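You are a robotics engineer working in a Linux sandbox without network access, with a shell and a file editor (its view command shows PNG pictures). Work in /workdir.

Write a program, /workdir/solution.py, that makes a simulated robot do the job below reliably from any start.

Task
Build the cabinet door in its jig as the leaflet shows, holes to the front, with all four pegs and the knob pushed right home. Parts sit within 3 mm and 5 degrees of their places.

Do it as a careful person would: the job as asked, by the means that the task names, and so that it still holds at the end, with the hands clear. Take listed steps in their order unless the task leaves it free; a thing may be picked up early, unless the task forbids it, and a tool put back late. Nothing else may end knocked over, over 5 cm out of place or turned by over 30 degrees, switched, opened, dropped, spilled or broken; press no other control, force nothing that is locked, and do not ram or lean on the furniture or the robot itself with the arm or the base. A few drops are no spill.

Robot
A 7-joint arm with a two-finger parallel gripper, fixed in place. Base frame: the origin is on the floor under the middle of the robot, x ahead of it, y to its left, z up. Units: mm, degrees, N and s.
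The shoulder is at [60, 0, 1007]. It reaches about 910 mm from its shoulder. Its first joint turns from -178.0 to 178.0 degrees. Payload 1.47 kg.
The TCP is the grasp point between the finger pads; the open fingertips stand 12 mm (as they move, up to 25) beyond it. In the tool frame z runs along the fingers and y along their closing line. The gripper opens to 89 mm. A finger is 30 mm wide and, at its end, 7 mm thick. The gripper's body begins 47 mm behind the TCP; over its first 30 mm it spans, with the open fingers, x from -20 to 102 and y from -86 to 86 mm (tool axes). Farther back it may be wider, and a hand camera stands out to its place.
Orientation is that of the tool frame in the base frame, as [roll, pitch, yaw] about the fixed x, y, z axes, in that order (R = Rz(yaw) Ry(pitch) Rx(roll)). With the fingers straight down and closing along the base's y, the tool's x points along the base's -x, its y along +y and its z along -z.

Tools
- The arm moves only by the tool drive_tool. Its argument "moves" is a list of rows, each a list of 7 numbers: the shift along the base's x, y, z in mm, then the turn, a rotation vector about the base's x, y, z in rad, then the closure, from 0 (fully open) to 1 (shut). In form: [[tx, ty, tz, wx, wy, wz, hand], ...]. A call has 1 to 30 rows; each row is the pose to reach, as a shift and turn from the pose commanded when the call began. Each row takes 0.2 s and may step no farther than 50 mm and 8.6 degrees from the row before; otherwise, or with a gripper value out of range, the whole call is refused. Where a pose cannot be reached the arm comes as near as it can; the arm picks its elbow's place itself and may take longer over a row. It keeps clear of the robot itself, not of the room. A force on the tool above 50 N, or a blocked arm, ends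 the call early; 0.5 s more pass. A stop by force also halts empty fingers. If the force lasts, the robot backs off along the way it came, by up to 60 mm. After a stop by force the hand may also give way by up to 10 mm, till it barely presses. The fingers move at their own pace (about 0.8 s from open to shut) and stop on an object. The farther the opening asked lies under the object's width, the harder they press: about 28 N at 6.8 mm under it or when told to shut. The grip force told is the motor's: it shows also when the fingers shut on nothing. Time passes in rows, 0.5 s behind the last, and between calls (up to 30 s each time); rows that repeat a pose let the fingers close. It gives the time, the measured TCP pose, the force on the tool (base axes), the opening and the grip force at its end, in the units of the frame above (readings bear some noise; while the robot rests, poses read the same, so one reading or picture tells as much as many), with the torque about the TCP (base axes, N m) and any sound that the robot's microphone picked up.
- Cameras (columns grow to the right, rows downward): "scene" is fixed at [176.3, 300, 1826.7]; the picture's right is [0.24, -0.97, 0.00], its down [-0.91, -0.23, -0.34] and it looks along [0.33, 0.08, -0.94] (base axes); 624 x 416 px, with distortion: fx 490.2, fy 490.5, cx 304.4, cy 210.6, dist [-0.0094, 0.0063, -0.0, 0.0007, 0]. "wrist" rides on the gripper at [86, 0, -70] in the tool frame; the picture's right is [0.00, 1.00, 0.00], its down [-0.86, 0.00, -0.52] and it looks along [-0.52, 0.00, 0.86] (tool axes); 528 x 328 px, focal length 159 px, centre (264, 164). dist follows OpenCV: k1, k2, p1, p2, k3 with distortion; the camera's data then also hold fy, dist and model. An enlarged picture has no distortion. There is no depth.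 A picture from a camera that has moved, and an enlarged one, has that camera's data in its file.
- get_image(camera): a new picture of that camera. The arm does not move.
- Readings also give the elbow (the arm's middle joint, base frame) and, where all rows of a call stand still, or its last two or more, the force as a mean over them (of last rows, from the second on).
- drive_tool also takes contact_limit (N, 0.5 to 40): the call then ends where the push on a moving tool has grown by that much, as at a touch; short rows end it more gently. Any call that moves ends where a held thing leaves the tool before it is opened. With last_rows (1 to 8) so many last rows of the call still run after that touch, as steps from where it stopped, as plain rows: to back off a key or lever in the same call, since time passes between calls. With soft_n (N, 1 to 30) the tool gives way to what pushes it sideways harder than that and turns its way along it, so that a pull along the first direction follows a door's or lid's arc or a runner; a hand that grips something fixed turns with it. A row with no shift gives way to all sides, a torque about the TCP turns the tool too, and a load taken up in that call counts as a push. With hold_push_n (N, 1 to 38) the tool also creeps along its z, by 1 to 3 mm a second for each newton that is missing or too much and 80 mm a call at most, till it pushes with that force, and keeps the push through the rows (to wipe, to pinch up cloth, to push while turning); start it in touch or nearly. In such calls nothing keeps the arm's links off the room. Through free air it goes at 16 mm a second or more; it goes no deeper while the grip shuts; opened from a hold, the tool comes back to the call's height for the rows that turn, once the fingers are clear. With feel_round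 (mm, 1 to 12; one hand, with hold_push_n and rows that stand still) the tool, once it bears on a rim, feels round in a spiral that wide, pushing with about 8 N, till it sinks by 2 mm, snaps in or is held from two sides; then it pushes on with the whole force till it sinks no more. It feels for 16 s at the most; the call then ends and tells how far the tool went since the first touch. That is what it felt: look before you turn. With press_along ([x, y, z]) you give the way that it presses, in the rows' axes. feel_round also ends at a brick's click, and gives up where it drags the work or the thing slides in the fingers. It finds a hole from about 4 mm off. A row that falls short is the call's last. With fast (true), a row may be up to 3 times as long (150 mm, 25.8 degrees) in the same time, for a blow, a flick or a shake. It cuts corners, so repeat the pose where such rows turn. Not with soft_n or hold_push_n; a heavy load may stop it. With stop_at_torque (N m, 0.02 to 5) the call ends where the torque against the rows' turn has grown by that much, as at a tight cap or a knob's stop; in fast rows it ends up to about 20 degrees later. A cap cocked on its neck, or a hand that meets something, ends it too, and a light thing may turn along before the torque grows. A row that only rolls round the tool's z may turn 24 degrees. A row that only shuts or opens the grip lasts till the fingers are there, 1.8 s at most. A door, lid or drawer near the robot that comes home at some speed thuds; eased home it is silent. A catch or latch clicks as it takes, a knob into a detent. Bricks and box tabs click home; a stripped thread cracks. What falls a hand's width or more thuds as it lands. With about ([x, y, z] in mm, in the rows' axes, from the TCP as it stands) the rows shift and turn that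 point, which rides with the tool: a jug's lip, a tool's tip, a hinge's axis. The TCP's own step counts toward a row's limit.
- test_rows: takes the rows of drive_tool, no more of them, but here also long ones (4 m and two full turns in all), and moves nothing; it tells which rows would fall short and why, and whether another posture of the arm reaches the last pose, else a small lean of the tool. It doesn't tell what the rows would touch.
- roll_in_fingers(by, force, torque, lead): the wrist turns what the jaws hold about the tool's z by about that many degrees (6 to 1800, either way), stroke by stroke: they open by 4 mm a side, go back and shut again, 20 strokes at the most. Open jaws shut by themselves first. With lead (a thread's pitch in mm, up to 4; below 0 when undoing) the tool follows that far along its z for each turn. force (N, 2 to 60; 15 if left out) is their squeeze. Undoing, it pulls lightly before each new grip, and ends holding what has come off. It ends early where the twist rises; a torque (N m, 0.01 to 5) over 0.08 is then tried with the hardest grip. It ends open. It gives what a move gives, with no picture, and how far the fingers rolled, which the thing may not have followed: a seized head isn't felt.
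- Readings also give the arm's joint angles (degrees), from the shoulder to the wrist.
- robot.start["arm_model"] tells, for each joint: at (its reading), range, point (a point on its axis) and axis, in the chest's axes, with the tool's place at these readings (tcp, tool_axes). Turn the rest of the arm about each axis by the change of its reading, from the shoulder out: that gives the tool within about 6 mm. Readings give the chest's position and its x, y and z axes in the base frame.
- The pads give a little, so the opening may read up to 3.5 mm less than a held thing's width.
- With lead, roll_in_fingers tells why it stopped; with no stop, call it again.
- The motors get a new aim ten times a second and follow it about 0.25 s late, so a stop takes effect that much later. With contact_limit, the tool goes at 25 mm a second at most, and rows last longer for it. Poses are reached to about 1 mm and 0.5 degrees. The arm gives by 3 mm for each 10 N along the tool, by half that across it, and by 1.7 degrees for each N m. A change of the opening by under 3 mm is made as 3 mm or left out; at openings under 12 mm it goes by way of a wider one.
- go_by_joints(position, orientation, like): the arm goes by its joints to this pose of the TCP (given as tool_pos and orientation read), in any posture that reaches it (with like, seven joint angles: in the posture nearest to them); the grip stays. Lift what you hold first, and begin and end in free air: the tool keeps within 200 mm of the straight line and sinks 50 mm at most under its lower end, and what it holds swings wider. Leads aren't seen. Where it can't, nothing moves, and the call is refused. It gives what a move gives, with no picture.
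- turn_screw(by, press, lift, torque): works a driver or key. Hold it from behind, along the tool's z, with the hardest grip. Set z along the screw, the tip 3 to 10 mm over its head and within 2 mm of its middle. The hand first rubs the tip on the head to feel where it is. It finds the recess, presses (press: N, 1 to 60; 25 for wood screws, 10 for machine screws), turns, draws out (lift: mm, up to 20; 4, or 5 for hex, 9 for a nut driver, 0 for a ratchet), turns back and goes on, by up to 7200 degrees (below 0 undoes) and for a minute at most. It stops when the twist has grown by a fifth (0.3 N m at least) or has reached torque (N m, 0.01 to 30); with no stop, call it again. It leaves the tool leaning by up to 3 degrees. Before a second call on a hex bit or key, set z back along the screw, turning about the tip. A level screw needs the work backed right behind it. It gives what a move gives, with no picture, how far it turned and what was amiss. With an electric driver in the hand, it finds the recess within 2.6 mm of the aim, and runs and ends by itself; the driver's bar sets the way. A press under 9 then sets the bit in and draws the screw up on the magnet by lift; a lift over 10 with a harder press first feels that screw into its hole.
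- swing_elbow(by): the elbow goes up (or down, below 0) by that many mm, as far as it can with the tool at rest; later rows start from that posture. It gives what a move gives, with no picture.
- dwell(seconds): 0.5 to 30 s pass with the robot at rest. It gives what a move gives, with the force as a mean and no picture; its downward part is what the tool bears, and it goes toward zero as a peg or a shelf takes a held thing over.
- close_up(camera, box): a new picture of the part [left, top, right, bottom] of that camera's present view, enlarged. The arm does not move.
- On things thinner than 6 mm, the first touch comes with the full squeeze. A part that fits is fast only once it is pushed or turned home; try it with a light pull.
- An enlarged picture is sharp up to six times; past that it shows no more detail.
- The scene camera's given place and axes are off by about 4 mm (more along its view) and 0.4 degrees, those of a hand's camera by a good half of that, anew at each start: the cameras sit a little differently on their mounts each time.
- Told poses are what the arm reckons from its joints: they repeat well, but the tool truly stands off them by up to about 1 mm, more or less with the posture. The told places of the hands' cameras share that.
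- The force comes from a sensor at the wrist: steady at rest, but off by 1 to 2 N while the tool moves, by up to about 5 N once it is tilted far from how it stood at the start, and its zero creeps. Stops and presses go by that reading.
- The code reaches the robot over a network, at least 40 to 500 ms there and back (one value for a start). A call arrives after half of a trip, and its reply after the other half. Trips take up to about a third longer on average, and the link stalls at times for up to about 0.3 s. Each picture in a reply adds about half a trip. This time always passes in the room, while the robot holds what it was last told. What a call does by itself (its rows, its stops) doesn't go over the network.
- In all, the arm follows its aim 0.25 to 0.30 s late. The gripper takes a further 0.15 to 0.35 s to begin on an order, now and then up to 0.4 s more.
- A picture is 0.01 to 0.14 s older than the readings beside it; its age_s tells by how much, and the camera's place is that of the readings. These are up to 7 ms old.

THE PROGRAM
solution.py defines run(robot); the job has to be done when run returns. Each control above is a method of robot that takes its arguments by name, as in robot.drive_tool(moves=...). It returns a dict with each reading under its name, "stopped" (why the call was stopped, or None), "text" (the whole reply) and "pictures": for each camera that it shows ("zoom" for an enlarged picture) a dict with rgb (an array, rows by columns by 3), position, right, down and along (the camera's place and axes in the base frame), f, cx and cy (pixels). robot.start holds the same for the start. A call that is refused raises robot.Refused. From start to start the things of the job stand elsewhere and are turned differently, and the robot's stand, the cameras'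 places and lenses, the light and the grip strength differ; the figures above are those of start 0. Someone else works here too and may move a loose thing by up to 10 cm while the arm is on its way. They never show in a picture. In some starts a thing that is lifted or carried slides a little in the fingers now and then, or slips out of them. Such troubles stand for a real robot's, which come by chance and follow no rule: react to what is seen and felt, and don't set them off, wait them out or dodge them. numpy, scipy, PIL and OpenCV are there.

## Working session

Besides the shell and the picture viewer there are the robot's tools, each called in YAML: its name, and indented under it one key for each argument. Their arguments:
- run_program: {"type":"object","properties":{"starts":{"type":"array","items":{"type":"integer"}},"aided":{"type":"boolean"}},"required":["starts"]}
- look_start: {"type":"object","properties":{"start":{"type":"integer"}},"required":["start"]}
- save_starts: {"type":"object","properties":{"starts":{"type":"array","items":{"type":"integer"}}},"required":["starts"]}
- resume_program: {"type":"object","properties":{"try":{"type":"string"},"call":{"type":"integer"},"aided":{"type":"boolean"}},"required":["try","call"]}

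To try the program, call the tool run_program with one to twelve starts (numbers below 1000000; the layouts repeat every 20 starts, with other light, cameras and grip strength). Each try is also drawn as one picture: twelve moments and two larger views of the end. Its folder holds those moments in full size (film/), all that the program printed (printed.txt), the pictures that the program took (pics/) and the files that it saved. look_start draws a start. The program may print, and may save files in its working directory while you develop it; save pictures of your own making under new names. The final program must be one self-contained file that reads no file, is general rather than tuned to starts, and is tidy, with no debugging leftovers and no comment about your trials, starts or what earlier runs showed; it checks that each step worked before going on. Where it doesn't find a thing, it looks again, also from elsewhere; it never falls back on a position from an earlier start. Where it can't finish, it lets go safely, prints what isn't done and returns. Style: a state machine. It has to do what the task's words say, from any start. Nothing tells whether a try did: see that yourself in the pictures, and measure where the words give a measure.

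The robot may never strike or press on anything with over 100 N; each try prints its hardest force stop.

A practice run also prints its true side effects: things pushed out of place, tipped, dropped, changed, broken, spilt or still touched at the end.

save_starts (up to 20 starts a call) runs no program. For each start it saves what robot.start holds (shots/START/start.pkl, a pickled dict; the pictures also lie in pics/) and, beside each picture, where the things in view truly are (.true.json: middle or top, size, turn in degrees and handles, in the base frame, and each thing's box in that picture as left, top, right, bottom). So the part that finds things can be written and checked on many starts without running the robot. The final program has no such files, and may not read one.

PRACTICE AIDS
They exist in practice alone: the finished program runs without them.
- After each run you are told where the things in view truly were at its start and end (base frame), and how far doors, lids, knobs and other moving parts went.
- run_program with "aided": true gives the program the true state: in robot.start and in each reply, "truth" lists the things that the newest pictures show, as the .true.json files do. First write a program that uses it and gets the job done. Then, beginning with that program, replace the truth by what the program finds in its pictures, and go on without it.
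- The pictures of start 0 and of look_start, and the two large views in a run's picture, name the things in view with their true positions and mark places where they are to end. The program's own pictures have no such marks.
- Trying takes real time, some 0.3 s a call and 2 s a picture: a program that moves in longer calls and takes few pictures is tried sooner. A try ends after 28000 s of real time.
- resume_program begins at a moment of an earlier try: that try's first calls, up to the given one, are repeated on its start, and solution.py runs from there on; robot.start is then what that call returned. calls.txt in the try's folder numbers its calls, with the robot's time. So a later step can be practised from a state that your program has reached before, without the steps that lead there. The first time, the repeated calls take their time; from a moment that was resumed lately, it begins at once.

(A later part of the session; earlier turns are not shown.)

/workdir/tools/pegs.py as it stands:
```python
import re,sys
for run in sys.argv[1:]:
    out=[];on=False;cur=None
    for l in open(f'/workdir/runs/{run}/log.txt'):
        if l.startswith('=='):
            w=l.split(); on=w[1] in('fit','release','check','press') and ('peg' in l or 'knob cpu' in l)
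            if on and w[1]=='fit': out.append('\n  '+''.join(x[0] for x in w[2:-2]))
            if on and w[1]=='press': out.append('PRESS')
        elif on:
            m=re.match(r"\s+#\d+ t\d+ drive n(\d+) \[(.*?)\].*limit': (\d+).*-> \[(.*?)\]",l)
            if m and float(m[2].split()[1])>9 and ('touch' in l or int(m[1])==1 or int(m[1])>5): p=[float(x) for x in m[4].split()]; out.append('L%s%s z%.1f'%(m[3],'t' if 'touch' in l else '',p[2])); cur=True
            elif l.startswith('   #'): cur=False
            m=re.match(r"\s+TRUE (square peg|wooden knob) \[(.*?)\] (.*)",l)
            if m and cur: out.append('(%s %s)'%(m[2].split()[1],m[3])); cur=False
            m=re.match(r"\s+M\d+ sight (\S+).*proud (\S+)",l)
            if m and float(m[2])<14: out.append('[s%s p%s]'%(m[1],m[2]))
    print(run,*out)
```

run_program:
  starts: [46,100,101,103,105,107,109,110,112,114,116,117]
  aided: true

```text
start 46: the simulator could not run this start; take another

start 100: the program ran to its end; ended at 1450 s after 592 calls; force stops 0; side effects: shk knob on the floor; picture: runs/026_start100/film.png
truly, at the start (base frame, mm): hinge stile middle [404.0, 416.0, 762.0], turned -43.0 degrees; knob stile middle [344.0, 390.0, 762.0], turned -48.0 degrees; end rail middle [212.0, 559.0, 829.0], turned -45.0 degrees; middle rail middle [269.0, 615.0, 829.0], turned -45.0 degrees; end rail middle [325.0, 672.0, 829.0], turned 135.0 degrees; door panel middle [636.0, 269.0, 808.0], turned -45.0 degrees; door panel middle [686.0, 318.0, 808.0], turned -45.0 degrees; square peg middle [527.0, 244.0, 766.0], turned -45.0 degrees; square peg middle [550.0, 215.0, 766.0], turned -43.0 degrees; square peg middle [583.0, 187.0, 766.0], turned -45.0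 degrees; square peg middle [607.0, 159.0, 766.0], turned -42.0 degrees; wooden knob middle [649.0, 122.0, 772.0], turned -45.0 degrees
truly, at the end (base frame, mm): 
carry: the part has left the fingers
carry: the part has left the fingers
carry: the part has left the fingers
carry: the part has left the fingers
Not done: knob

start 101: the program ran to its end; ended at 745 s after 437 calls; force stops 0; side effects: none; picture: runs/026_start101/film.png
truly, at the start (base frame, mm): hinge stile middle [439.0, 244.0, 762.0], turned -46.0 degrees; knob stile middle [407.0, 179.0, 762.0], turned -46.0 degrees; end rail middle [247.0, 382.0, 829.0], turned -45.0 degrees; middle rail middle [304.0, 438.0, 829.0], turned -45.0 degrees; end rail middle [361.0, 495.0, 829.0], turned 135.0 degrees; door panel middle [672.0, 92.0, 808.0], turned -45.0 degrees; door panel middle [721.0, 142.0, 808.0], turned -45.0 degrees; square peg middle [561.0, 69.0, 766.0], turned -40.0 degrees; square peg middle [590.0, 39.0, 766.0], turned -45.0 degrees; square peg middle [619.0, 11.0, 766.0], turned -45.0 degrees; square peg middle [647.0, -18.0, 766.0], turned -45.0 degrees; wooden knob middle [739.0, -82.0, 760.0], turned -42.0 degrees
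truly, at the end (base frame, mm): hinge stile middle [519.0, 307.0, 802.0], turned -45.0 degrees; knob stile middle [520.0, 307.0, 957.0], turned -45.0 degrees; end rail middle [429.0, 398.0, 880.0], turned -45.0 degrees; middle rail middle [519.0, 307.0, 880.0], turned -45.0 degrees; end rail middle [610.0, 217.0, 880.0], turned 135.0 degrees; door panel middle [475.0, 352.0, 879.0], turned -45.0 degrees; door panel middle [564.0, 262.0, 879.0], turned -45.0 degrees; square peg middle [602.0, 209.0, 810.0], turned -45.0 degrees; square peg middle [422.0, 390.0, 810.0], turned -45.0 degrees; square peg middle [603.0, 210.0, 950.0], turned -45.0 degrees; square peg middle [422.0, 390.0, 950.0], turned -44.0 degrees; wooden knob middle [556.0, 245.0, 961.0], turned -1.0 degrees
The door is built.

start 103: the program ran to its end; ended at 765 s after 405 calls; force stops 0; side effects: none; picture: runs/026_start103/film.png
truly, at the start (base frame, mm): hinge stile middle [433.0, 281.0, 762.0], turned -42.0 degrees; knob stile middle [371.0, 244.0, 762.0], turned -45.0 degrees; end rail middle [212.0, 417.0, 829.0], turned -45.0 degrees; middle rail middle [269.0, 474.0, 829.0], turned -45.0 degrees; end rail middle [325.0, 530.0, 829.0], turned 135.0 degrees; door panel middle [636.0, 127.0, 808.0], turned -45.0 degrees; door panel middle [686.0, 177.0, 808.0], turned -45.0 degrees; square peg middle [526.0, 104.0, 766.0], turned -39.0 degrees; square peg middle [566.0, 61.0, 766.0], turned -46.0 degrees; square peg middle [583.0, 46.0, 766.0], turned -45.0 degrees; square peg middle [612.0, 18.0, 766.0], turned -45.0 degrees; wooden knob middle [649.0, -20.0, 772.0], turned -45.0 degrees
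truly, at the end (base frame, mm): hinge stile middle [484.0, 343.0, 802.0], turned -45.0 degrees; knob stile middle [484.0, 343.0, 957.0], turned -45.0 degrees; end rail middle [394.0, 433.0, 880.0], turned -45.0 degrees; middle rail middle [484.0, 343.0, 880.0], turned -45.0 degrees; end rail middle [574.0, 253.0, 880.0], turned 135.0 degrees; door panel middle [438.0, 388.0, 879.0], turned -45.0 degrees; door panel middle [529.0, 297.0, 879.0], turned -45.0 degrees; square peg middle [566.0, 245.0, 810.0], turned -45.0 degrees; square peg middle [386.0, 426.0, 950.0], turned -45.0 degrees; square peg middle [567.0, 246.0, 950.0], turned -45.0 degrees; square peg middle [386.0, 426.0, 810.0], turned -45.0 degrees; wooden knob middle [521.0, 281.0, 961.0], turned 135.0 degrees
The door is built.

start 105: the program did not end by itself; ended at 40 s after 25 calls; force stops 0; side effects: none; picture: runs/026_start105/film.png
truly, at the start (base frame, mm): hinge stile middle [355.0, 280.0, 762.0], turned -51.0 degrees; knob stile middle [304.0, 226.0, 762.0], turned -44.0 degrees; end rail middle [141.0, 417.0, 829.0], turned -45.0 degrees; middle rail middle [198.0, 474.0, 829.0], turned -45.0 degrees; end rail middle [254.0, 530.0, 829.0], turned 135.0 degrees; door panel middle [566.0, 127.0, 808.0], turned -45.0 degrees; door panel middle [615.0, 177.0, 808.0], turned -45.0 degrees; square peg middle [456.0, 103.0, 766.0], turned -45.0 degrees; square peg middle [489.0, 69.0, 766.0], turned -47.0 degrees; square peg middle [510.0, 46.0, 766.0], turned -46.0 degrees; square peg middle [549.0, 14.0, 766.0], turned -43.0 degrees; wooden knob middle [612.0, -81.0, 751.0], turned 140.0 degrees
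truly, at the end (base frame, mm): hinge stile middle [355.0, 280.0, 762.0], turned -51.0 degrees; knob stile middle [304.0, 226.0, 762.0], turned -44.0 degrees; end rail middle [141.0, 417.0, 829.0], turned -45.0 degrees; middle rail middle [198.0, 474.0, 829.0], turned -45.0 degrees; end rail middle [254.0, 530.0, 829.0], turned 135.0 degrees; door panel middle [566.0, 127.0, 808.0], turned -45.0 degrees; door panel middle [615.0, 177.0, 808.0], turned -45.0 degrees; square peg middle [456.0, 103.0, 766.0], turned -45.0 degrees; square peg middle [489.0, 69.0, 766.0], turned -47.0 degrees; square peg middle [510.0, 46.0, 766.0], turned -46.0 degrees; square peg middle [549.0, 14.0, 766.0], turned -43.0 degrees; wooden knob middle [612.0, -81.0, 751.0], turned 140.0 degrees

start 107: the simulator could not run this start; take another

start 109: the program ran to its end; ended at 695 s after 407 calls; force stops 0; side effects: none; picture: runs/026_start109/film.png
truly, at the start (base frame, mm): hinge stile middle [388.0, 302.0, 762.0], turned -46.0 degrees; knob stile middle [394.0, 234.0, 762.0], turned -45.0 degrees; end rail middle [212.0, 417.0, 829.0], turned -45.0 degrees; middle rail middle [269.0, 474.0, 829.0], turned -45.0 degrees; end rail middle [325.0, 530.0, 829.0], turned 135.0 degrees; door panel middle [636.0, 127.0, 808.0], turned -45.0 degrees; door panel middle [686.0, 177.0, 808.0], turned -45.0 degrees; square peg middle [525.0, 110.0, 766.0], turned -67.0 degrees; square peg middle [559.0, 65.0, 766.0], turned -48.0 degrees; square peg middle [591.0, 39.0, 766.0], turned -41.0 degrees; square peg middle [612.0, 18.0, 766.0], turned -45.0 degrees; wooden knob middle [688.0, -80.0, 751.0], turned 138.0 degrees
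truly, at the end (base frame, mm): hinge stile middle [484.0, 343.0, 802.0], turned -45.0 degrees; knob stile middle [484.0, 343.0, 957.0], turned -45.0 degrees; end rail middle [394.0, 433.0, 880.0], turned -45.0 degrees; middle rail middle [484.0, 343.0, 880.0], turned -45.0 degrees; end rail middle [574.0, 253.0, 880.0], turned 135.0 degrees; door panel middle [438.0, 388.0, 879.0], turned -45.0 degrees; door panel middle [529.0, 298.0, 879.0], turned -45.0 degrees; square peg middle [566.0, 245.0, 810.0], turned -45.0 degrees; square peg middle [386.0, 426.0, 810.0], turned -45.0 degrees; square peg middle [386.0, 426.0, 950.0], turned -44.0 degrees; square peg middle [566.0, 246.0, 950.0], turned -45.0 degrees; wooden knob middle [520.0, 281.0, 961.0], turned 135.0 degrees
The door is built.

start 110: the program did not end by itself; ended at 38 s after 28 calls; force stops 0; side effects: none; picture: runs/026_start110/film.png
truly, at the start (base frame, mm): hinge stile middle [519.0, 43.0, 762.0], turned -90.0 degrees; knob stile middle [422.0, 65.0, 762.0], turned -92.0 degrees; end rail middle [445.0, 295.0, 829.0], turned -90.0 degrees; middle rail middle [525.0, 295.0, 829.0], turned -90.0 degrees; end rail middle [605.0, 295.0, 829.0], turned 90.0 degrees; door panel middle [540.0, -210.0, 808.0], turned -90.0 degrees; door panel middle [610.0, -210.0, 808.0], turned -90.0 degrees; square peg middle [444.0, -139.0, 766.0], turned -90.0 degrees; square peg middle [447.0, -174.0, 766.0], turned -94.0 degrees; square peg middle [444.0, -211.0, 766.0], turned -99.0 degrees; square peg middle [441.0, -281.0, 766.0], turned -91.0 degrees; wooden knob middle [440.0, -394.0, 751.0], turned 8.0 degrees
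truly, at the end (base frame, mm): hinge stile middle [519.0, 43.0, 762.0], turned -90.0 degrees; knob stile middle [422.0, 65.0, 762.0], turned -92.0 degrees; end rail middle [445.0, 295.0, 829.0], turned -90.0 degrees; middle rail middle [525.0, 295.0, 829.0], turned -90.0 degrees; end rail middle [605.0, 295.0, 829.0], turned 90.0 degrees; door panel middle [540.0, -210.0, 808.0], turned -90.0 degrees; door panel middle [610.0, -210.0, 808.0], turned -90.0 degrees; square peg middle [444.0, -139.0, 766.0], turned -90.0 degrees; square peg middle [447.0, -174.0, 766.0], turned -94.0 degrees; square peg middle [444.0, -211.0, 766.0], turned -99.0 degrees; square peg middle [441.0, -281.0, 766.0], turned -91.0 degrees; wooden knob middle [440.0, -394.0, 751.0], turned 8.0 degrees

start 112: the program ran to its end; ended at 928 s after 438 calls; force stops 0; side effects: none; picture: runs/026_start112/film.png
truly, at the start (base frame, mm): hinge stile middle [531.0, 331.0, 762.0], turned -41.0 degrees; knob stile middle [463.0, 247.0, 762.0], turned -48.0 degrees; end rail middle [318.0, 453.0, 829.0], turned -45.0 degrees; middle rail middle [375.0, 509.0, 829.0], turned -45.0 degrees; end rail middle [431.0, 566.0, 829.0], turned 135.0 degrees; door panel middle [742.0, 163.0, 808.0], turned -45.0 degrees; door panel middle [792.0, 212.0, 808.0], turned -45.0 degrees; square peg middle [630.0, 138.0, 766.0], turned -48.0 degrees; square peg middle [661.0, 110.0, 766.0], turned -45.0 degrees; square peg middle [692.0, 77.0, 766.0], turned -51.0 degrees; square peg middle [720.0, 53.0, 766.0], turned -44.0 degrees; wooden knob middle [818.0, -41.0, 751.0], turned 37.0 degrees
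truly, at the end (base frame, mm): hinge stile middle [590.0, 378.0, 802.0], turned -45.0 degrees; knob stile middle [590.0, 378.0, 957.0], turned -45.0 degrees; end rail middle [500.0, 468.0, 880.0], turned -45.0 degrees; middle rail middle [590.0, 378.0, 880.0], turned -45.0 degrees; end rail middle [681.0, 288.0, 880.0], turned 135.0 degrees; door panel middle [546.0, 423.0, 879.0], turned -45.0 degrees; door panel middle [635.0, 333.0, 879.0], turned -45.0 degrees; square peg middle [492.0, 461.0, 810.0], turned -45.0 degrees; square peg middle [673.0, 280.0, 810.0], turned -45.0 degrees; square peg middle [492.0, 461.0, 950.0], turned -45.0 degrees; square peg middle [673.0, 281.0, 950.0], turned -45.0 degrees; wooden knob middle [627.0, 316.0, 961.0], turned 136.0 degrees
carry: the part has left the fingers
The door is built.

start 114: the program ran to its end; ended at 841 s after 458 calls; force stops 0; side effects: none; picture: runs/026_start114/film.png
truly, at the start (base frame, mm): hinge stile middle [522.0, 332.0, 762.0], turned -40.0 degrees; knob stile middle [491.0, 266.0, 762.0], turned -42.0 degrees; end rail middle [318.0, 453.0, 829.0], turned -45.0 degrees; middle rail middle [375.0, 509.0, 829.0], turned -45.0 degrees; end rail middle [431.0, 566.0, 829.0], turned 135.0 degrees; door panel middle [742.0, 163.0, 808.0], turned -45.0 degrees; door panel middle [792.0, 212.0, 808.0], turned -45.0 degrees; square peg middle [633.0, 138.0, 766.0], turned -45.0 degrees; square peg middle [649.0, 116.0, 766.0], turned -45.0 degrees; square peg middle [689.0, 81.0, 766.0], turned -45.0 degrees; square peg middle [708.0, 61.0, 766.0], turned -45.0 degrees; wooden knob middle [788.0, -9.0, 751.0], turned 180.0 degrees
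truly, at the end (base frame, mm): hinge stile middle [590.0, 378.0, 802.0], turned -45.0 degrees; knob stile middle [590.0, 379.0, 957.0], turned -45.0 degrees; end rail middle [500.0, 469.0, 880.0], turned -45.0 degrees; middle rail middle [590.0, 379.0, 880.0], turned -45.0 degrees; end rail middle [680.0, 288.0, 880.0], turned 135.0 degrees; door panel middle [545.0, 423.0, 879.0], turned -45.0 degrees; door panel middle [636.0, 332.0, 879.0], turned -45.0 degrees; square peg middle [673.0, 281.0, 810.0], turned -45.0 degrees; square peg middle [492.0, 461.0, 810.0], turned -44.0 degrees; square peg middle [492.0, 461.0, 950.0], turned -45.0 degrees; square peg middle [673.0, 281.0, 950.0], turned -45.0 degrees; wooden knob middle [627.0, 316.0, 961.0], turned -55.0 degrees
fit: the upper left peg has slid too far in the fingers
The door is built.

start 116: the program ran to its end; ended at 1105 s after 517 calls; force stops 0; side effects: shk knob on the floor; picture: runs/026_start116/film.png
truly, at the start (base frame, mm): hinge stile middle [414.0, 409.0, 762.0], turned -48.0 degrees; knob stile middle [339.0, 367.0, 762.0], turned -47.0 degrees; end rail middle [212.0, 559.0, 829.0], turned -45.0 degrees; middle rail middle [269.0, 615.0, 829.0], turned -45.0 degrees; end rail middle [325.0, 672.0, 829.0], turned 135.0 degrees; door panel middle [636.0, 269.0, 808.0], turned -45.0 degrees; door panel middle [686.0, 318.0, 808.0], turned -45.0 degrees; square peg middle [519.0, 246.0, 766.0], turned -48.0 degrees; square peg middle [543.0, 225.0, 766.0], turned -46.0 degrees; square peg middle [576.0, 194.0, 766.0], turned -41.0 degrees; square peg middle [612.0, 159.0, 766.0], turned -45.0 degrees; wooden knob middle [683.0, 85.0, 751.0], turned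 -176.0 degrees
truly, at the end (base frame, mm): hinge stile middle [484.0, 484.0, 802.0], turned -45.0 degrees; knob stile middle [484.0, 484.0, 957.0], turned -45.0 degrees; end rail middle [394.0, 574.0, 880.0], turned -45.0 degrees; middle rail middle [484.0, 484.0, 880.0], turned -45.0 degrees; end rail middle [574.0, 394.0, 880.0], turned 135.0 degrees; door panel middle [439.0, 529.0, 879.0], turned 135.0 degrees; door panel middle [529.0, 439.0, 879.0], turned -45.0 degrees; square peg middle [567.0, 387.0, 950.0], turned -45.0 degrees; square peg middle [386.0, 567.0, 810.0], turned -45.0 degrees; square peg middle [567.0, 386.0, 810.0], turned -45.0 degrees; square peg middle [386.0, 567.0, 950.0], turned -45.0 degrees; wooden knob middle [277.0, -71.0, 11.0], turned 87.0 degrees
carry: the part has left the fingers
carry: the part has left the fingers
Not done: knob

start 117: the program ran to its end; ended at 984 s after 495 calls; force stops 0; side effects: shk knob on the floor; picture: runs/026_start117/film.png
truly, at the start (base frame, mm): hinge stile middle [412.0, 447.0, 762.0], turned -50.0 degrees; knob stile middle [387.0, 373.0, 762.0], turned -52.0 degrees; end rail middle [212.0, 559.0, 829.0], turned -45.0 degrees; middle rail middle [269.0, 615.0, 829.0], turned -45.0 degrees; end rail middle [325.0, 672.0, 829.0], turned 135.0 degrees; door panel middle [636.0, 269.0, 808.0], turned -45.0 degrees; door panel middle [686.0, 318.0, 808.0], turned -45.0 degrees; square peg middle [530.0, 240.0, 766.0], turned -54.0 degrees; square peg middle [555.0, 216.0, 766.0], turned -45.0 degrees; square peg middle [583.0, 187.0, 766.0], turned -45.0 degrees; square peg middle [610.0, 160.0, 766.0], turned -60.0 degrees; wooden knob middle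 [660.0, 82.0, 751.0], turned -2.0 degrees
truly, at the end (base frame, mm): hinge stile middle [484.0, 485.0, 802.0], turned -45.0 degrees; knob stile middle [483.0, 485.0, 957.0], turned -45.0 degrees; end rail middle [393.0, 575.0, 880.0], turned -45.0 degrees; middle rail middle [483.0, 485.0, 880.0], turned -45.0 degrees; end rail middle [574.0, 395.0, 880.0], turned 135.0 degrees; door panel middle [438.0, 530.0, 879.0], turned 135.0 degrees; door panel middle [528.0, 440.0, 879.0], turned -45.0 degrees; square peg middle [386.0, 567.0, 810.0], turned -45.0 degrees; square peg middle [566.0, 387.0, 810.0], turned -45.0 degrees; square peg middle [385.0, 568.0, 950.0], turned -45.0 degrees; square peg middle [567.0, 388.0, 950.0], turned -45.0 degrees; wooden knob middle [306.0, 85.0, 11.0], turned -96.0 degrees
fit: the right panel has slid too far in the fingers
carry: the part has left the fingers
Not done: knob
```

```bash
cd /workdir; for s in 105 110; do echo "-- $s"; tail -3 runs/026_start$s/log.txt | cut -c1-200; cat runs/026_start$s/printed.txt | tail -5; tail -2 runs/026_start$s/calls.txt | cut -c1-200; ls runs/026_start$s; done; ls runs | grep 026; free -m; nproc
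```

```text
-- 105
   #19 t29 drive n19 [-119.9 -250.   -65.2] r131  -> [-120.1 -229.4  254.9] F [0 0 1] gap 88.9  
   #22 t34 drive n19 [172.4  70.3   5.4] r131  -> [  53.1 -159.7  260.9] F [0 0 0] gap 88.9  
   #23 t39 drive n19 [247.6 -70.5  -5.4] r131  -> [ 301.2 -230.1  255.4] F [ 0 -1  0] gap 88.9  
24 39.4 s close_up
25 39.7 s close_up
calls.txt
film
film.png
log.txt
pics
printed.txt
rec0.pkl
solution.py
-- 110
   #20 t28 drive n19 [-120.  -250.   -65.2] r131  -> [-120.3 -229.9  255. ] F [0 0 0] gap 88.8  
   #23 t33 drive n19 [196.7  58.2  -9.1] r131  -> [  77.1 -171.3  246.4] F [0 0 0] gap 88.8  
   #24 t37 drive n19 [223.4 -58.2   9.1] r131  -> [ 300.4 -230.1  254.8] F [1 0 0] gap 88.8  
27 37.8 s close_up
28 38.4 s close_up
calls.txt
film
film.png
log.txt
pics
printed.txt
rec0.pkl
solution.py
026_start100
026_start101
026_start103
026_start105
026_start107
026_start109
026_start110
026_start112
026_start114
026_start116
026_start117
026_start46
               total        used        free      shared  buff/cache   available
Mem:            3987         291        3787          13          63        3695
Swap:              0           0           0
2
```

```bash
cd /workdir && for s in 100 116 117; do echo "-- $s"; awk '/^== approach knob cpu/{p=1} p{print} /trace_slip knob cpu/{if(p)exit}' runs/026_start$s/log.txt | grep -v "TRUE [^w]" | sed "s/'contact_limit': /L/; s/  */ /g; s/drive //; s/\[ /[/g" | cut -c1-170; done
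```

```text
-- 100
== approach knob cpu 169 
 #463 t1108 n3 [-2.6 -29.9 50. ] r0 -> [55.5 -74.8 332.3] F [1 0 0] gap 24.1 
 #464 t1113 n22 [282.2 -103.9 -207.2] r145 -> [336.9 -179.3 124. ] F [0 -1 0] gap 24.1 
 #465 t1115 n2 [0.2 0. -24.6] r0 -> [336.6 -178.6 100.7] F [0 -1 0] gap 24.1 
 M053 confirm True 55/ 55 KNOB at [373.5 -140.2 33.2] d [-0.5 -0.1 0.5] [-0.1 0.3 -2.1] err [0.7 -0.1 1.2]
== grasp knob cpu 172 grip w28 c19 gap 44 [0.5 0.5 -0.7] HOME
 #467 t1120 n1 [0. 0. 0.] r0 -> [336.6 -178.6 100.8] F [0 -1 0] gap 44.0 
 #468 t1121 n1 [-1.4 1.1 0.4] r2 -> [335.4 -178.1 100.7] F [0 -1 0] gap 44.0 
 #469 t1125 n3 [30.3 30.2 -42.1] r0 {L8.0} -> [365.5 -148.2 57.9] F [0 -1 0] gap 44.0 
 #470 t1127 n1 [0. 0. 0.] r0 -> [365.4 -148.1 58.3] F [0 -1 1] gap 27.7 
 TRUE wooden knob [372.8 -140.1 33. ] y0 t0
 #471 t1130 n2 [0. -0. 35.] r0 {L38.0} -> [365.3 -147.7 92.9] F [0 -1 0] gap 27.7 
 TRUE wooden knob [372.8 -140.1 67. ] y0 t0
== carry knob cpu 172 
 #472 t1132 n1 [-0. -0. 25.] r0 -> [365.9 -147.5 118.6] F [0 -1 1] gap 0.0 stopped in row 1: the held thing left the tool; the commanded pose is now the measured one 
 TRUE wooden knob [472.6 -147.7 25. ] y168 t178
!! TROUBLE the part has left the fingers
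== trace_slip knob cpu 172 
-- 116
== approach knob cpu 203 
 #420 t876 n4 [-0. 0. 85.] r0 -> [58.9 -47.3 363.6] F [0 0 0] gap 23.9 
 #421 t879 n13 [129. 44. -82.4] r87 -> [188.4 -2.8 281.5] F [0 0 1] gap 23.9 
 #422 t883 n13 [245.6 -109.3 -193.9] r86 -> [433.5 -112.5 87.4] F [0 0 0] gap 23.9 
 M050 confirm True 56/ 56 KNOB at [422.7 -142.1 11.2] d [-0.2 0.5 1.1] [1.1 0.1 1.6] err [-0.3 -0.4 0.2]
== grasp knob cpu 205 grip w28 c15 gap 44 [-0.01 -0.01 -1. ] perch
 #424 t886 n1 [0. 0. 0.] r0 -> [433.2 -112.5 87.1] F [0 0 -1] gap 43.9 
 #425 t888 n3 [-2.7 -6.3 4.8] r13 -> [430.1 -119.3 91.5] F [-1 0 0] gap 43.9 
 #426 t891 n3 [-0.7 -0.7 -60. ] r0 {L8.0} -> [429.6 -119.6 31.9] F [0 0 0] gap 43.9 
 #427 t894 n1 [0. 0. 0.] r0 -> [429.8 -119.6 32.1] F [0 0 0] gap 27.6 
 TRUE wooden knob [423. -141.7 11. ] y-133 t73
 #428 t896 n2 [0. -0. 35.] r0 {L38.0} -> [429.6 -119.6 67. ] F [0 0 0] gap 27.6 
 TRUE wooden knob [423. -141.7 46. ] y-133 t73
== carry knob cpu 205 
 #429 t897 n1 [-0. 0. 25.] r0 -> [429.3 -120.1 89.9] F [0 0 -1] gap 27.6 
 TRUE wooden knob [422.3 -142.4 69. ] y-133 t73
 #430 t899 n15 [-229.6 -6.8 8.7] r102 -> [381. -120.9 93.4] F [0 0 0] gap 0.0 stopped in row 4: the held thing left the tool; the commanded pose is now the measured one 
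 TRUE wooden knob [372.1 -308.6 -407. ] y177 t96
!! TROUBLE the part has left the fingers
== trace_slip knob cpu 205 
-- 117
== approach knob cpu 145 
 #374 t722 n2 [-1.3 -14.9 25. ] r0 -> [55.4 -60.2 307.4] F [-1 0 1] gap 23.9 
 #375 t726 n11 [329.6 -119.2 -219.1] r32 -> [383.8 -178.2 89.8] F [0 -1 0] gap 23.9 
 #376 t727 swing -> [384.2 -178.6 89.7] F [0 0 0] gap 23.9 [38 29 -29 108 0 41 160]
 M047 confirm True 59/ 59 KNOB at [408.7 -160. 11.4] d [-0.7 0.1 0.6] [-0.5 -1.9 0.5] err [-0.1 0.4 0.4]
== grasp knob cpu 147 grip w28 c15 gap 44 [0.27 -0.05 -0.96] perch
 #378 t730 n1 [0. 0. 0.] r0 -> [385. -178.9 89.7] F [0 -1 0] gap 43.9 
 #379 t731 n1 [-2.9 0.4 -0.1] r2 -> [382.2 -178.7 89.6] F [0 -1 0] gap 43.9 
 #380 t734 n3 [16.5 -3.2 -57.6] r0 {L8.0} -> [398.2 -181.9 31.2] F [0 -1 0] gap 43.9 
 #381 t736 n7 [-0. 0. -6.] r0 {L4.0} -> [398.6 -182. 30.1] F [0 -1 0] gap 43.9 stopped in row 6: touch 
 #382 t737 n1 [0. 0. 2.] r0 -> [398.7 -182.3 32.6] F [0 -1 0] gap 43.9 
 #383 t739 n1 [0. 0. 0.] r0 -> [398.6 -182.4 32.4] F [0 -1 0] gap 27.6 
 #384 t741 n2 [-0. 0. 35.] r0 {L38.0} -> [398.5 -181.9 67.1] F [0 -1 0] gap 27.6 
 TRUE wooden knob [409.5 -159.6 46. ] y44 t73
== carry knob cpu 147 
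 #385 t743 n1 [-0. 0. 25.] r0 -> [398.5 -182.4 92.4] F [0 0 0] gap 27.6 
 TRUE wooden knob [408.8 -160.3 71. ] y43 t73
 #386 t748 n18 [-136.5 17.5 46.6] r124 -> [262.3 -164.4 139. ] F [0 0 0] gap 27.6 
 TRUE wooden knob [241.2 -173.8 116. ] y145 t70
 #387 t752 n18 [-131.4 15.9 45.3] r124 -> [130.7 -148.4 184.4] F [0 0 0] gap 27.6 
 TRUE wooden knob [153.5 -163.9 163. ] y-95 t74
 #388 t757 n18 [-130.5 14.9 45.5] r124 -> [0.2 -133.5 229.4] F [0 0 0] gap 27.6 
 TRUE wooden knob [0.1 -106.7 207. ] y31 t73
 #389 t760 n12 [-0.1 -0. -169.9] r0 -> [0.2 -133.5 59.2] F [0 0 1] gap 27.6 
 TRUE wooden knob [0.1 -106.7 37. ] y31 t73
 TRUE wooden knob [0.1 -106.7 38. ] y30 t73
 M048 sight 0.53 KNOB at [0.4 -106.9 38.2] d [0.1 3.1 0.4] [0.2 -0. 0. ] err [0.4 -0.2 0.2] host [0. 0.3 0.7 0.1 -0. 0. ] proud 26.5
== fit knob cpu 148 
 #392 t762 n1 [-0. -2.7 -19.7] r0 {L6.0} -> [-0.1 -136.8 39.8] F [0 0 0] gap 27.6 
 TRUE wooden knob [0.1 -109.5 18. ] y30 t73
 M049 sight 0.54 KNOB at [-0.2 -110.3 18.3] d [-0.1 -0.1 -0.4] [0. -0. 0.] err [-0.2 -0.8 0.3] host [0. 0.3 0.7 0.1 -0. 0. ] proud 6.6
 #395 t764 n1 [0.1 0.3 0. ] r0 {L6.0} -> [-0. -136.7 40.1] F [0 0 0] gap 27.6 
 #396 t766 n5 [-0. -0. -7.1] r0 {L5.0} -> [-0.1 -135.9 33. ] F [0 0 1] gap 27.6 
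 TRUE wooden knob [-0.6 -108.8 11. ] y30 t73
== release knob cpu 148 
 #397 t768 n1 [0. 0. 0.] r0 -> [-0.1 -135.9 32.9] F [0 0 0] gap 43.2 
 #398 t769 n5 [0. -0.3 60. ] r0 -> [0.4 -136.5 92.9] F [0 0 0] gap 43.2 
== approach knob cpu 148 
 #399 t771 n2 [-0.2 -3.1 -3.7] r12 -> [-0. -139.1 89.5] F [0 0 1] gap 43.2 
 M050 confirm True 60/ 60 KNOB at [-0.2 -109.5 11.5] d [-0.2 0.2 0.6] [0.4 -1. 0. ] err [0.5 -0.8 0.5]
== grasp knob cpu 149 grip w28 c14 gap 44 [0.02 0.22 -0.98] HOME
 #401 t772 n1 [0. 0. 0.] r0 -> [-0.1 -139.3 89. ] F [0 0 1] gap 43.2 
 #402 t773 n1 [-1.5 -0.5 0.3] r1 -> [-1.1 -139.9 89.1] F [-1 0 1] gap 43.2 
 #403 t777 n3 [1. 13.3 -58.5] r0 {L8.0} -> [-0.3 -126.7 30.9] F [-1 0 1] gap 43.2 
 #404 t782 n1 [0. 0. 0.] r0 -> [-0.3 -126.7 31. ] F [-1 0 1] gap 27.6 
 TRUE wooden knob [0.1 -109.5 11. ] y31 t73
 #405 t784 n2 [0. 0. 35.] r0 {L38.0} -> [-0.1 -127.3 65.6] F [-1 0 1] gap 27.6 
 TRUE wooden knob [0.1 -109.5 46. ] y31 t73
== carry knob cpu 149 
 #406 t786 n2 [-0. 0. 25.] r0 -> [-0.1 -127. 91.4] F [-1 0 1] gap 27.6 
 TRUE wooden knob [0.1 -109.5 71. ] y31 t73
 #407 t788 n18 [24.5 6.3 49.9] r125 -> [4. -125.5 99.4] F [-1 0 1] gap 0.0 stopped in row 4: the held thing left the tool; the commanded pose is now the measured one 
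 TRUE wooden knob [32.6 -238.2 -7. ] y53 t27
!! TROUBLE the part has left the fingers
== trace_slip knob cpu 149 
```

```bash
cd /workdir && cat src/25_kit.py
```

```text
# ---------------------------------------------------------------------------
# The kit. Each part has the axes of the finished door: x to the right,
# y from the front to the back, z up. Fixtures have their origin on the bench.
# ---------------------------------------------------------------------------

BENCH_TOP = 740.0
RAIL_X = 127.5          # end rails and peg holes, from the middle of a stile
PANEL_X = RAIL_X / 2
HOLE_Z = 7.5            # peg holes, from the middle of a stile toward its groove
KNOB_HOLE = np.array([70.0, 0.0, 4.5])
FACE = -9.5             # the door's front
DOOR_GIVE = 0.09        # how far the door leans back under a push, for each mm over the lower pegs
SIDES = (-1, 1)

# Kinds of wood: the ranges of their warmth and redness over those of the grey bench.
PLYWOOD = np.array([[24, 80], [-3, 20]])
PALE_WOOD = np.array([[14, 40], [2, 9.5]])
PANEL_WOOD = np.array([[21, 48], [5, 12]])
DARK_WOOD = np.array([[21, 75], [9, 24]])


def jig_shape():
    solids = [box(span(330), [-40, 45], [0, 40])]
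    for side in SIDES:
        solids += [bevelled(span(40, 60 * side), span(18, -19), [40, 64], 2, 3),
                   bevelled(span(40, 60 * side), span(30, 25), [40, 80], 2, 3),
                   bevelled(span(14, 158 * side), span(40), [40, 56], 2, 3)]
    return Shape(solids, wood=PLYWOOD)


def stile_shape(groove_side, more_lines=()):
    holes = [rectangle(span(8.7, RAIL_X * side), [FACE], span(8.7, HOLE_Z * groove_side)) for side in SIDES]
    groove = rectangle(span(283), span(7), [22.5 * groove_side])
    return Shape([box(span(300), span(19), span(45))], [groove, *holes, *more_lines], PALE_WOOD,
                 [box(span(283), span(7), span(40, 12 * groove_side))])


def rail_shape(groove_sides, holed):
    tenons = [bevelled(span(27), span(6), [55 * end, 83 * end], 1.5, 3) for end in SIDES]
    lines = []
    for side in groove_sides:
        lines.append(rectangle([22.5 * side], span(7), span(110))[::2])
        lines += [rectangle([22.5 * side, 14.5 * side], span(7), [55 * end])[1:] for end in SIDES]
    if holed:
        lines += [rectangle(span(9.3), [3 * side], span(9.3, 70 * end)) for side in SIDES for end in SIDES]
    return Shape([box(span(45), span(19), span(110)), *tenons], lines, PALE_WOOD)


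def turned(*profile):
    return Solid(np.vstack([ring(radius, y) for radius, y in profile]))


JIG = jig_shape()
RAIL_RACK = Shape([box(span(80), span(220), [0, 34])], [], PLYWOOD,
                  [box(span(29), span(8, y), [5, 40]) for y in (-80, 0, 80)])
PANEL_RACK = Shape([box(span(120), span(120), [0, 26])], [], PLYWOOD,
                   [box(span(99), span(8, y), [5, 40]) for y in (-35, 35)])
TRAY = Shape([box(span(210), span(40), [0, 8]), box([-105, 45], span(16), [8, 22]), box([60, 105], span(40), [8, 24])],
             [loop(ring(5, 24, 12)[:, [0, 2, 1]] + 82.5 * X)], PLYWOOD, [box(span(10, 82.5), span(10), [10, 30])])
HINGE_STILE = stile_shape(1)
KNOB_STILE = stile_shape(-1, [loop(ring(4.6, FACE, 12) + KNOB_HOLE)])
STILES = (HINGE_STILE, KNOB_STILE)
END_RAIL = rail_shape([1], holed=True)
MIDDLE_RAIL = rail_shape(SIDES, holed=False)
PANEL = Shape([Solid(np.vstack([box_corners(span(96.4), span(6), span(119)),
                                box_corners(span(93.4), span(3), span(125))]))], wood=PANEL_WOOD)
PEG = Shape([Solid(np.vstack([box_corners(span(8), span(30), span(8)),
                              box_corners(span(5.3), span(34), span(5.3))]))], wood=DARK_WOOD)
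KNOB = Shape([turned((8.2, -20.5), (14, -16.5), (14, -7.5), (7.3, -3.5)), turned((7.3, -3.5), (7.3, 4.5)),
              turned((7.3, 4.5), (9, 8.5)), turned((4.25, 8.5), (4.25, 19.3), (3.2, 20.5))],
             wood=DARK_WOOD)

# The holes and grooves that tell a part's sides apart: (middle, outward direction, direction across).
HOLLOWS = {
    HINGE_STILE: [([x, FACE, HOLE_Z], -Y, X) for x in (-RAIL_X, RAIL_X)]
    + [([x, 0, 22.5], Z, Y) for x in (-RAIL_X, 0, RAIL_X)],
    KNOB_STILE: [([x, FACE, -HOLE_Z], -Y, X) for x in (-RAIL_X, RAIL_X)] + [(KNOB_HOLE + FACE * Y, -Y, X)]
    + [([x, 0, -22.5], -Z, Y) for x in (-RAIL_X, 0, RAIL_X)],
    END_RAIL: [([22.5, 0, z], X, Y) for z in (-30, 0, 30)]}
```

```bash
cd /workdir && for r in 016_start6 026_start100 026_start112 026_start116; do echo "-- $r"; grep -B3 -A2 "^   #.*left the tool" runs/$r/log.txt | grep -v "^!!\|^==" | sed "s/'contact_limit': /L/; s/  */ /g; s/drive //; s/\[ /[/g; s/: the held.*//" | cut -c1-130; done; grep "== grasp knob cpu" runs/026*/log.txt | sed 's/  */ /g; s/runs.//; s/.log.txt:== grasp knob cpu [0-9]*//'; grep "TRUE wooden" runs/026_start100/log.txt | tail -12 | sed 's/  */ /g'
```

```text
-- 016_start6
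 TRUE square peg [114.5 -108.9 146.8] y127 t57
 #208 t342 n17 [-124.79 18.55 15.73] r117.4 -> [3.9 -90.3 189. ] F [0.1 -0.1 -0.5] gap 8.2 [47 -22 4 152 -1 31 -55]
 TRUE square peg [18.1 -88.5 162.8] y-119 t57
 #209 t345 n17 [-130.9 -18.26 20.94] r117.4 -> [-84.2 -97.8 203.7] F [0.1 0. -0.2] gap 0.0 heard: thud / stopped in row 12
 TRUE square peg [-50.9 -118.8 3.8] y47 t91
--
 #332 t569 n4 [0. 0. 35.] r0.0 -> [-51. -117. 61.8] F [0. 0. -0.4] gap 8.2 
 TRUE square peg [-51.6 -118.1 38.8] y41 t90
 #333 t572 n7 [0. 0. 170.] r0.0 -> [-51.3 -116.9 204.8] F [0.1 0.1 -0.6] gap 0.0 heard: thud / stopped in row 6
 TRUE square peg [-34.8 -99.5 3.8] y-130 t90
-- 026_start100
 #58 t141 n1 [0. 0. 25.] r0 -> [-245.5 -140.4 196.6] F [1 0 0] gap 18.8 
 TRUE end rail [-244.5 -141.8 149. ] y0 t90
 #59 t143 n4 [117.5 90.1 25.9] r0 -> [-127.6 -50.1 222.7] F [1 0 0] gap 0.0 stopped in row 4
 TRUE end rail [-124.4 -53.9 59. ] y-3 t41
--
 TRUE square peg [70.2 -144.8 119. ] y128 t58
 #343 t860 n17 [-106.8 18.5 40.4] r118 -> [-19.5 -126.1 184.5] F [0 0 0] gap 8.1 
 TRUE square peg [-7.6 -125.1 158. ] y-119 t53
 #344 t863 n17 [-107.8 17.9 41.2] r118 -> [-89.8 -114.2 210.8] F [0 0 0] gap 0.0 heard: thud / stopped in row 12
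 TRUE square peg [-28.1 -149.9 6. ] y-2 t88
--
 #471 t1130 n2 [0. -0. 35.] r0 {L38.0} -> [365.3 -147.7 92.9] F [0 -1 0] gap 27.7 
 TRUE wooden knob [372.8 -140.1 67. ] y0 t0
 #472 t1132 n1 [-0. -0. 25.] r0 -> [365.9 -147.5 118.6] F [0 -1 1] gap 0.0 stopped in row 1
 TRUE wooden knob [472.6 -147.7 25. ] y168 t178
--
 TRUE wooden knob [8.6 -107.4 216. ] y91 t73
 #521 t1262 n20 [41. -2.6 -0.4] r138 -> [31. -106.8 235.2] F [0 -1 0] gap 27.7 
 TRUE wooden knob [20. -111.7 210. ] y-39 t52
 #522 t1265 n19 [38.8 -2.7 0. ] r131 -> [43.6 -107.6 235.5] F [0 -1 0] gap 0.0 heard: thud / stopped in row 7
 TRUE wooden knob [-369.8 -454.5 -640. ] y-26 t103
-- 026_start112
 #201 t484 n1 [0. 0. 25.] r0 -> [1.7 -183.4 91.1] F [0 0 -1] gap 18.9 
 TRUE knob stile [2.8 -182.6 82. ] y-3 t90
 #202 t487 n6 [-1.8 133.5 169.9] r3 -> [0.3 -50.3 260.3] F [0 0 0] gap 0.0 heard: thud / stopped in row 6
 TRUE knob stile [9. -80.1 22. ] y2 t90
-- 026_start116
 #35 t82 n2 [0. 0. 25.] r0 -> [3.5 -103. 92.5] F [0 0 -1] gap 18.9 
 TRUE hinge stile [3.7 -102.8 82. ] y-3 t90
 #36 t83 n2 [-3.9 53. 26.4] r3 -> [-0.8 -50.4 118.5] F [0 0 0] gap 0.0 stopped in row 2
 TRUE hinge stile [2.3 -78.8 22. ] y-2 t90
 TRUE leaflet [264.6 295.3 133. ] y5 t0
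--
 #429 t897 n1 [-0. 0. 25.] r0 -> [429.3 -120.1 89.9] F [0 0 -1] gap 27.6 
 TRUE wooden knob [422.3 -142.4 69. ] y-133 t73
 #430 t899 n15 [-229.6 -6.8 8.7] r102 -> [381. -120.9 93.4] F [0 0 0] gap 0.0 stopped in row 4
 TRUE wooden knob [372.1 -308.6 -407. ] y177 t96
026_start100 grip w28 c19 gap 44 [ 0.5 0.5 -0.7] HOME
026_start100 grip w28 c15 gap 44 [ 0.18 0.94 -0.3 ] perch
026_start100 grip w28 c14 gap 44 [ 0.22 -0.06 -0.98] HOME
026_start101 grip w28 c40 gap 44 [ 0.3 -0.07 -0.95] perch
026_start101 grip w28 c10 gap 44 [-0. 0.03 -1. ] HOME
026_start103 grip w28 c14 gap 44 [ 0.43 0.75 -0.5 ] HOME
026_start109 grip w28 c10 gap 44 [-0.02 -0.01 -1. ] HOME
026_start112 grip w28 c14 gap 44 [ 0.02 0.22 -0.98] HOME
026_start114 grip w28 c40 gap 38 [ 0.44 -0.19 -0.88] perch
026_start114 grip w28 c10 gap 44 [-0.02 0. -1. ] HOME
026_start116 grip w28 c15 gap 44 [-0.01 -0.01 -1. ] perch
026_start117 grip w28 c15 gap 44 [ 0.27 -0.05 -0.96] perch
026_start117 grip w28 c14 gap 44 [ 0.02 0.22 -0.98] HOME
 TRUE wooden knob [ 471.1 -147.7 180. ] y168 t180
 TRUE wooden knob [ -1.3 -110.3 94. ] y89 t98
 TRUE wooden knob [ -0.6 -111. 42. ] y90 t98
 TRUE wooden knob [ 0.2 -110.3 23. ] y90 t99
 TRUE wooden knob [ -0.6 -109.6 23. ] y90 t99
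 TRUE wooden knob [ -0.6 -109.6 16. ] y90 t99
 TRUE wooden knob [ 7.9 -106.7 11. ] y91 t73
 TRUE wooden knob [ 7.9 -106.7 46. ] y91 t73
 TRUE wooden knob [ 8.6 -107.4 216. ] y91 t73
 TRUE wooden knob [ 20. -111.7 210. ] y-39 t52
 TRUE wooden knob [-369.8 -454.5 -640. ] y-26 t103
 TRUE wooden knob [-561. -746.9 -719. ] y31 t179
```

View /workdir/runs/026_start117/film.png

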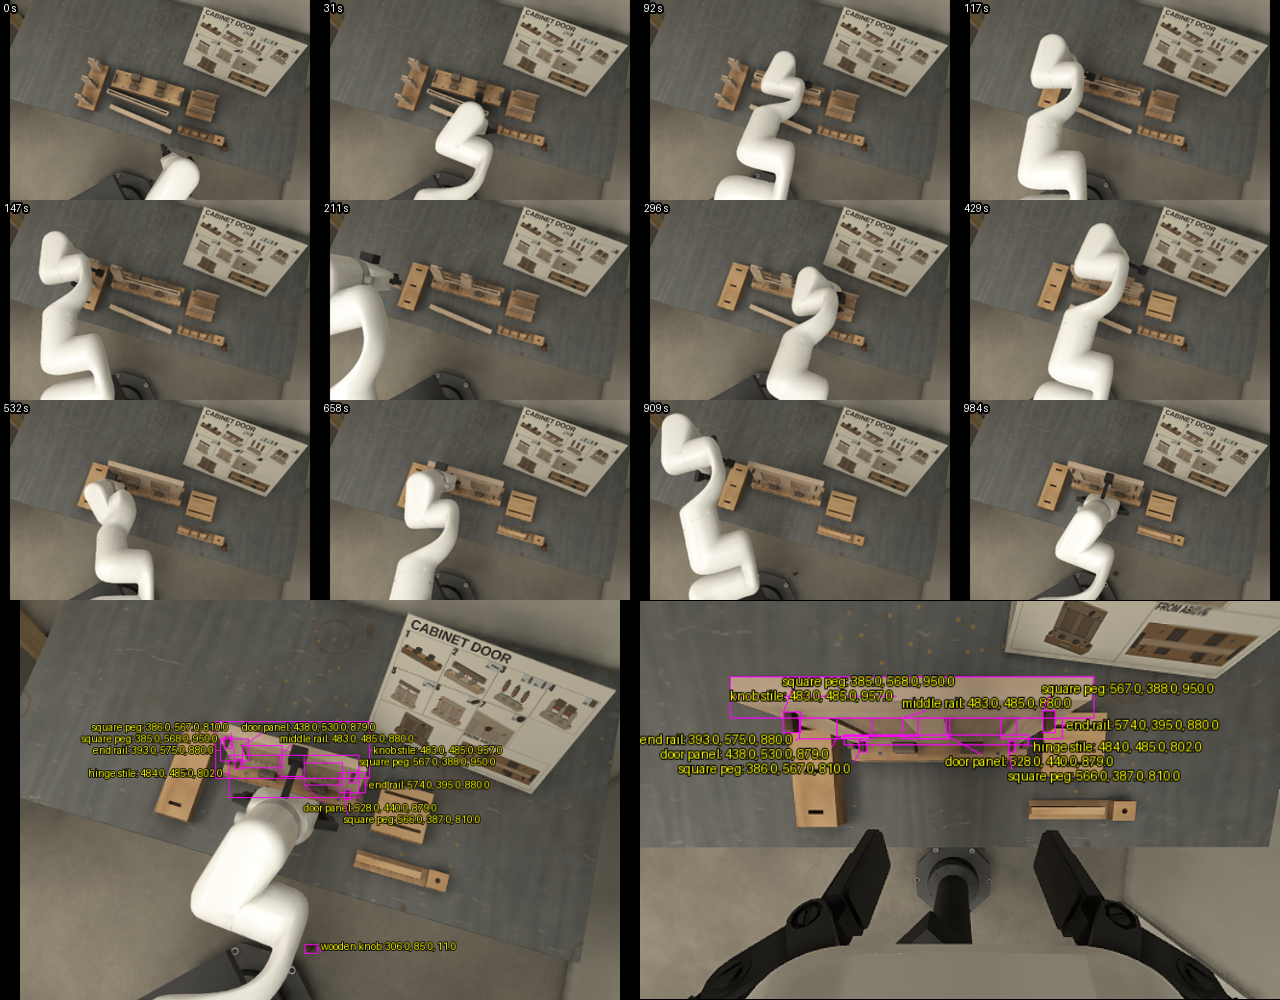

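```bash
cd /workdir
python3 tools/pegs.py 026_start100 026_start101 026_start103 026_start109 026_start112 026_start114 026_start116 026_start117 | cut -c1-200; grep -v "TRUE [^s]" runs/026_start114/log.txt | grep -B16 -A3 "TROUBLE" | sed "s/'contact_limit': /L/; s/  */ /g; s/drive //; s/\[ /[/g" | cut -c1-170
```

```text
026_start100 
  llp L6t z84.4 (-24.2 y0 t90) [s0.72 p-0.4] 
  lrp L6t z84.5 (-11.5 y0 t91) [s0.77 p-0.4] 
  ulp L6t z226.6 (-15. y0 t89) [s0.73 p-0.5] 
  urp [s0.74 p7.1] 
  urp L6t z227.3 (-3.7 y0 t88) [s0.68 p-0.7] 
  k [s0.63 p7.0]
026_start101 
  llp L6t z86.6 (-23.8 y-0 t90) [s0.82 p-0.6] 
  lrp L6t z87.2 (-11.1 y-0 t91) [s0.82 p0.4] 
  ulp [s0.79 p-0.2] 
  urp L6t z227.3 (-4. y1 t89) [s0.75 p-0.6] 
  k [s0.62 p6.8] 
  k L6 z236.9 (-8.3 y1 t90) [s0.58 p0.2]
026_start103 
  llp L6t z86.6 (-24.2 y0 t90) [s0.71 p-1.0] 
  lrp L6t z87.2 (-19.9 y0 t91) [s0.71 p-0.9] 
  ulp L6 z225.5 (-10.1 y0 t89) [s0.75 p-0.1] 
  urp L6 z227.2 (-1.6 y0 t89) [s0.72 p-0.7] 
  k L6 z235.1 (-4.4 y0 t90) [s0.57 p0.1]
026_start109 
  llp L6t z84.8 (-20.8 y-0 t90) [s0.85 p-0.8] 
  lrp L6t z89.2 (-10.2 y-0 t91) [s0.76 p-0.7] 
  ulp [s0.80 p-1.0] 
  urp L6t z226.5 (-5.9 y1 t90) [s0.74 p-0.7] 
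  k L6 z237.3 (-7.4 y1 t91) [s0.49 p0.4]
026_start112 
  llp L6t z83.2 (-23.6 y0 t93) [s0.78 p-0.3] 
  lrp L6t z84.9 (-10.2 y0 t93) [s0.83 p-0.4] 
  ulp L6 z225.3 (-8.8 y0 t90) [s0.73 p-0.2] 
  urp L6 z225.8 (-1.7 y0 t88) [s0.85 p-0.7] 
  k L6 z234.7 (-7.4 y0 t90) [s0.56 p0.3]
026_start114 
  llp L6t z84.5 (-13.8 y-0 t90) [s0.80 p-0.2] 
  lrp L6t z87.7 (-11.7 y-0 t91) [s0.68 p-0.3] 
  ulp 
  ulp [s0.56 p7.4] 
  ulp L6t z229.8 (-11. y1 t89) [s0.72 p-0.7] 
  urp L6t z226.2 (-6. y-0 t90) [s0.69 p-0.6] 
  k [s0.70 p7.5] 
  k L6 z236.8 (-7.4 y-0 t90) [s0.56 p-0.1]
026_start116 
  llp L6t z84.8 (-18. y0 t90) [s0.79 p-0.4] 
  lrp L6t z87.1 (-9.5 y0 t90) [s0.77 p-0.7] 
  ulp L6t z227.1 (-10.2 y0 t89) [s0.67 p-0.7] 
  urp [s0.73 p-0.5]
026_start117 
  llp L6t z87.0 (-21.1 y0 t91) [s0.83 p-0.5] 
  lrp L6t z86.9 (-18.3 y0 t90) [s0.75 p-0.5] 
  ulp L6 z226.2 (-9.1 y0 t90) [s0.79 p-0.4] 
  urp L6 z228.1 (-2. y0 t88) [s0.71 p-0.4] 
  k [s0.54 p6.6]
 #297 t604 n1 [0. 0. 0.] r0 -> [308.9 -167.3 45.1] F [0 0 0] gap 8.1 
 TRUE square peg [309.8 -142.2 26. ] y-0 t91
 #298 t606 n2 [-0. 0. 35.] r0 {L38.0} -> [308.7 -167.4 79.5] F [0 0 0] gap 8.1 
 TRUE square peg [309.1 -142.9 61. ] y-0 t91
== carry upper left peg cpu 122 
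 #299 t608 n1 [-0. 0. 25.] r0 -> [308.5 -166.7 104.7] F [0 0 0] gap 8.1 
 TRUE square peg [308.4 -142.2 86. ] y-0 t90
 #300 t612 n12 [-435.4 58.4 124.4] r1 -> [-125.9 -108.5 229. ] F [0 0 0] gap 8.1 
 TRUE square peg [-125. -83.8 210. ] y-0 t90
 TRUE square peg [-125.7 -83.1 209. ] y-0 t90
 M040 sight 0.65 PEG at [-126.5 -83.7 209.9] d [-0.6 -0.3 -0.6] [-0. -0. 0.2] err [-0.8 -0.6 0.9] host [-1. -0.2 0.4 -0.1 -0. -0. ] proud 72.6
== fit upper left peg cpu 122 
 #303 t616 n3 [-0.9 50.8 1. ] r0 {L6.0} -> [-128.1 -57.3 229.7] F [0 0 0] gap 8.1 
 TRUE square peg [-126.9 -32.2 210. ] y-0 t90
 TRUE square peg [-127.6 -32.9 210. ] y-0 t90
 M041 sight 0.71 PEG at [-128.7 -34.2 212.5] d [-0.1 -1.7 2.1] [4.8 0. -0. ] ERR [-1. -1.4 2.5] host [-0.8 -0.2 0.6 -0. -0. -0. ] proud 22.6
!! TROUBLE the upper left peg has slid too far in the fingers
== recover upper left peg cpu 122 
 #306 t619 n3 [-0. -50. 0.] r0 {L25.0} -> [-128.1 -107.6 230.3] F [-1 0 0] gap 8.1 
 TRUE square peg [-127.8 -82.4 211. ] y-0 t90
```

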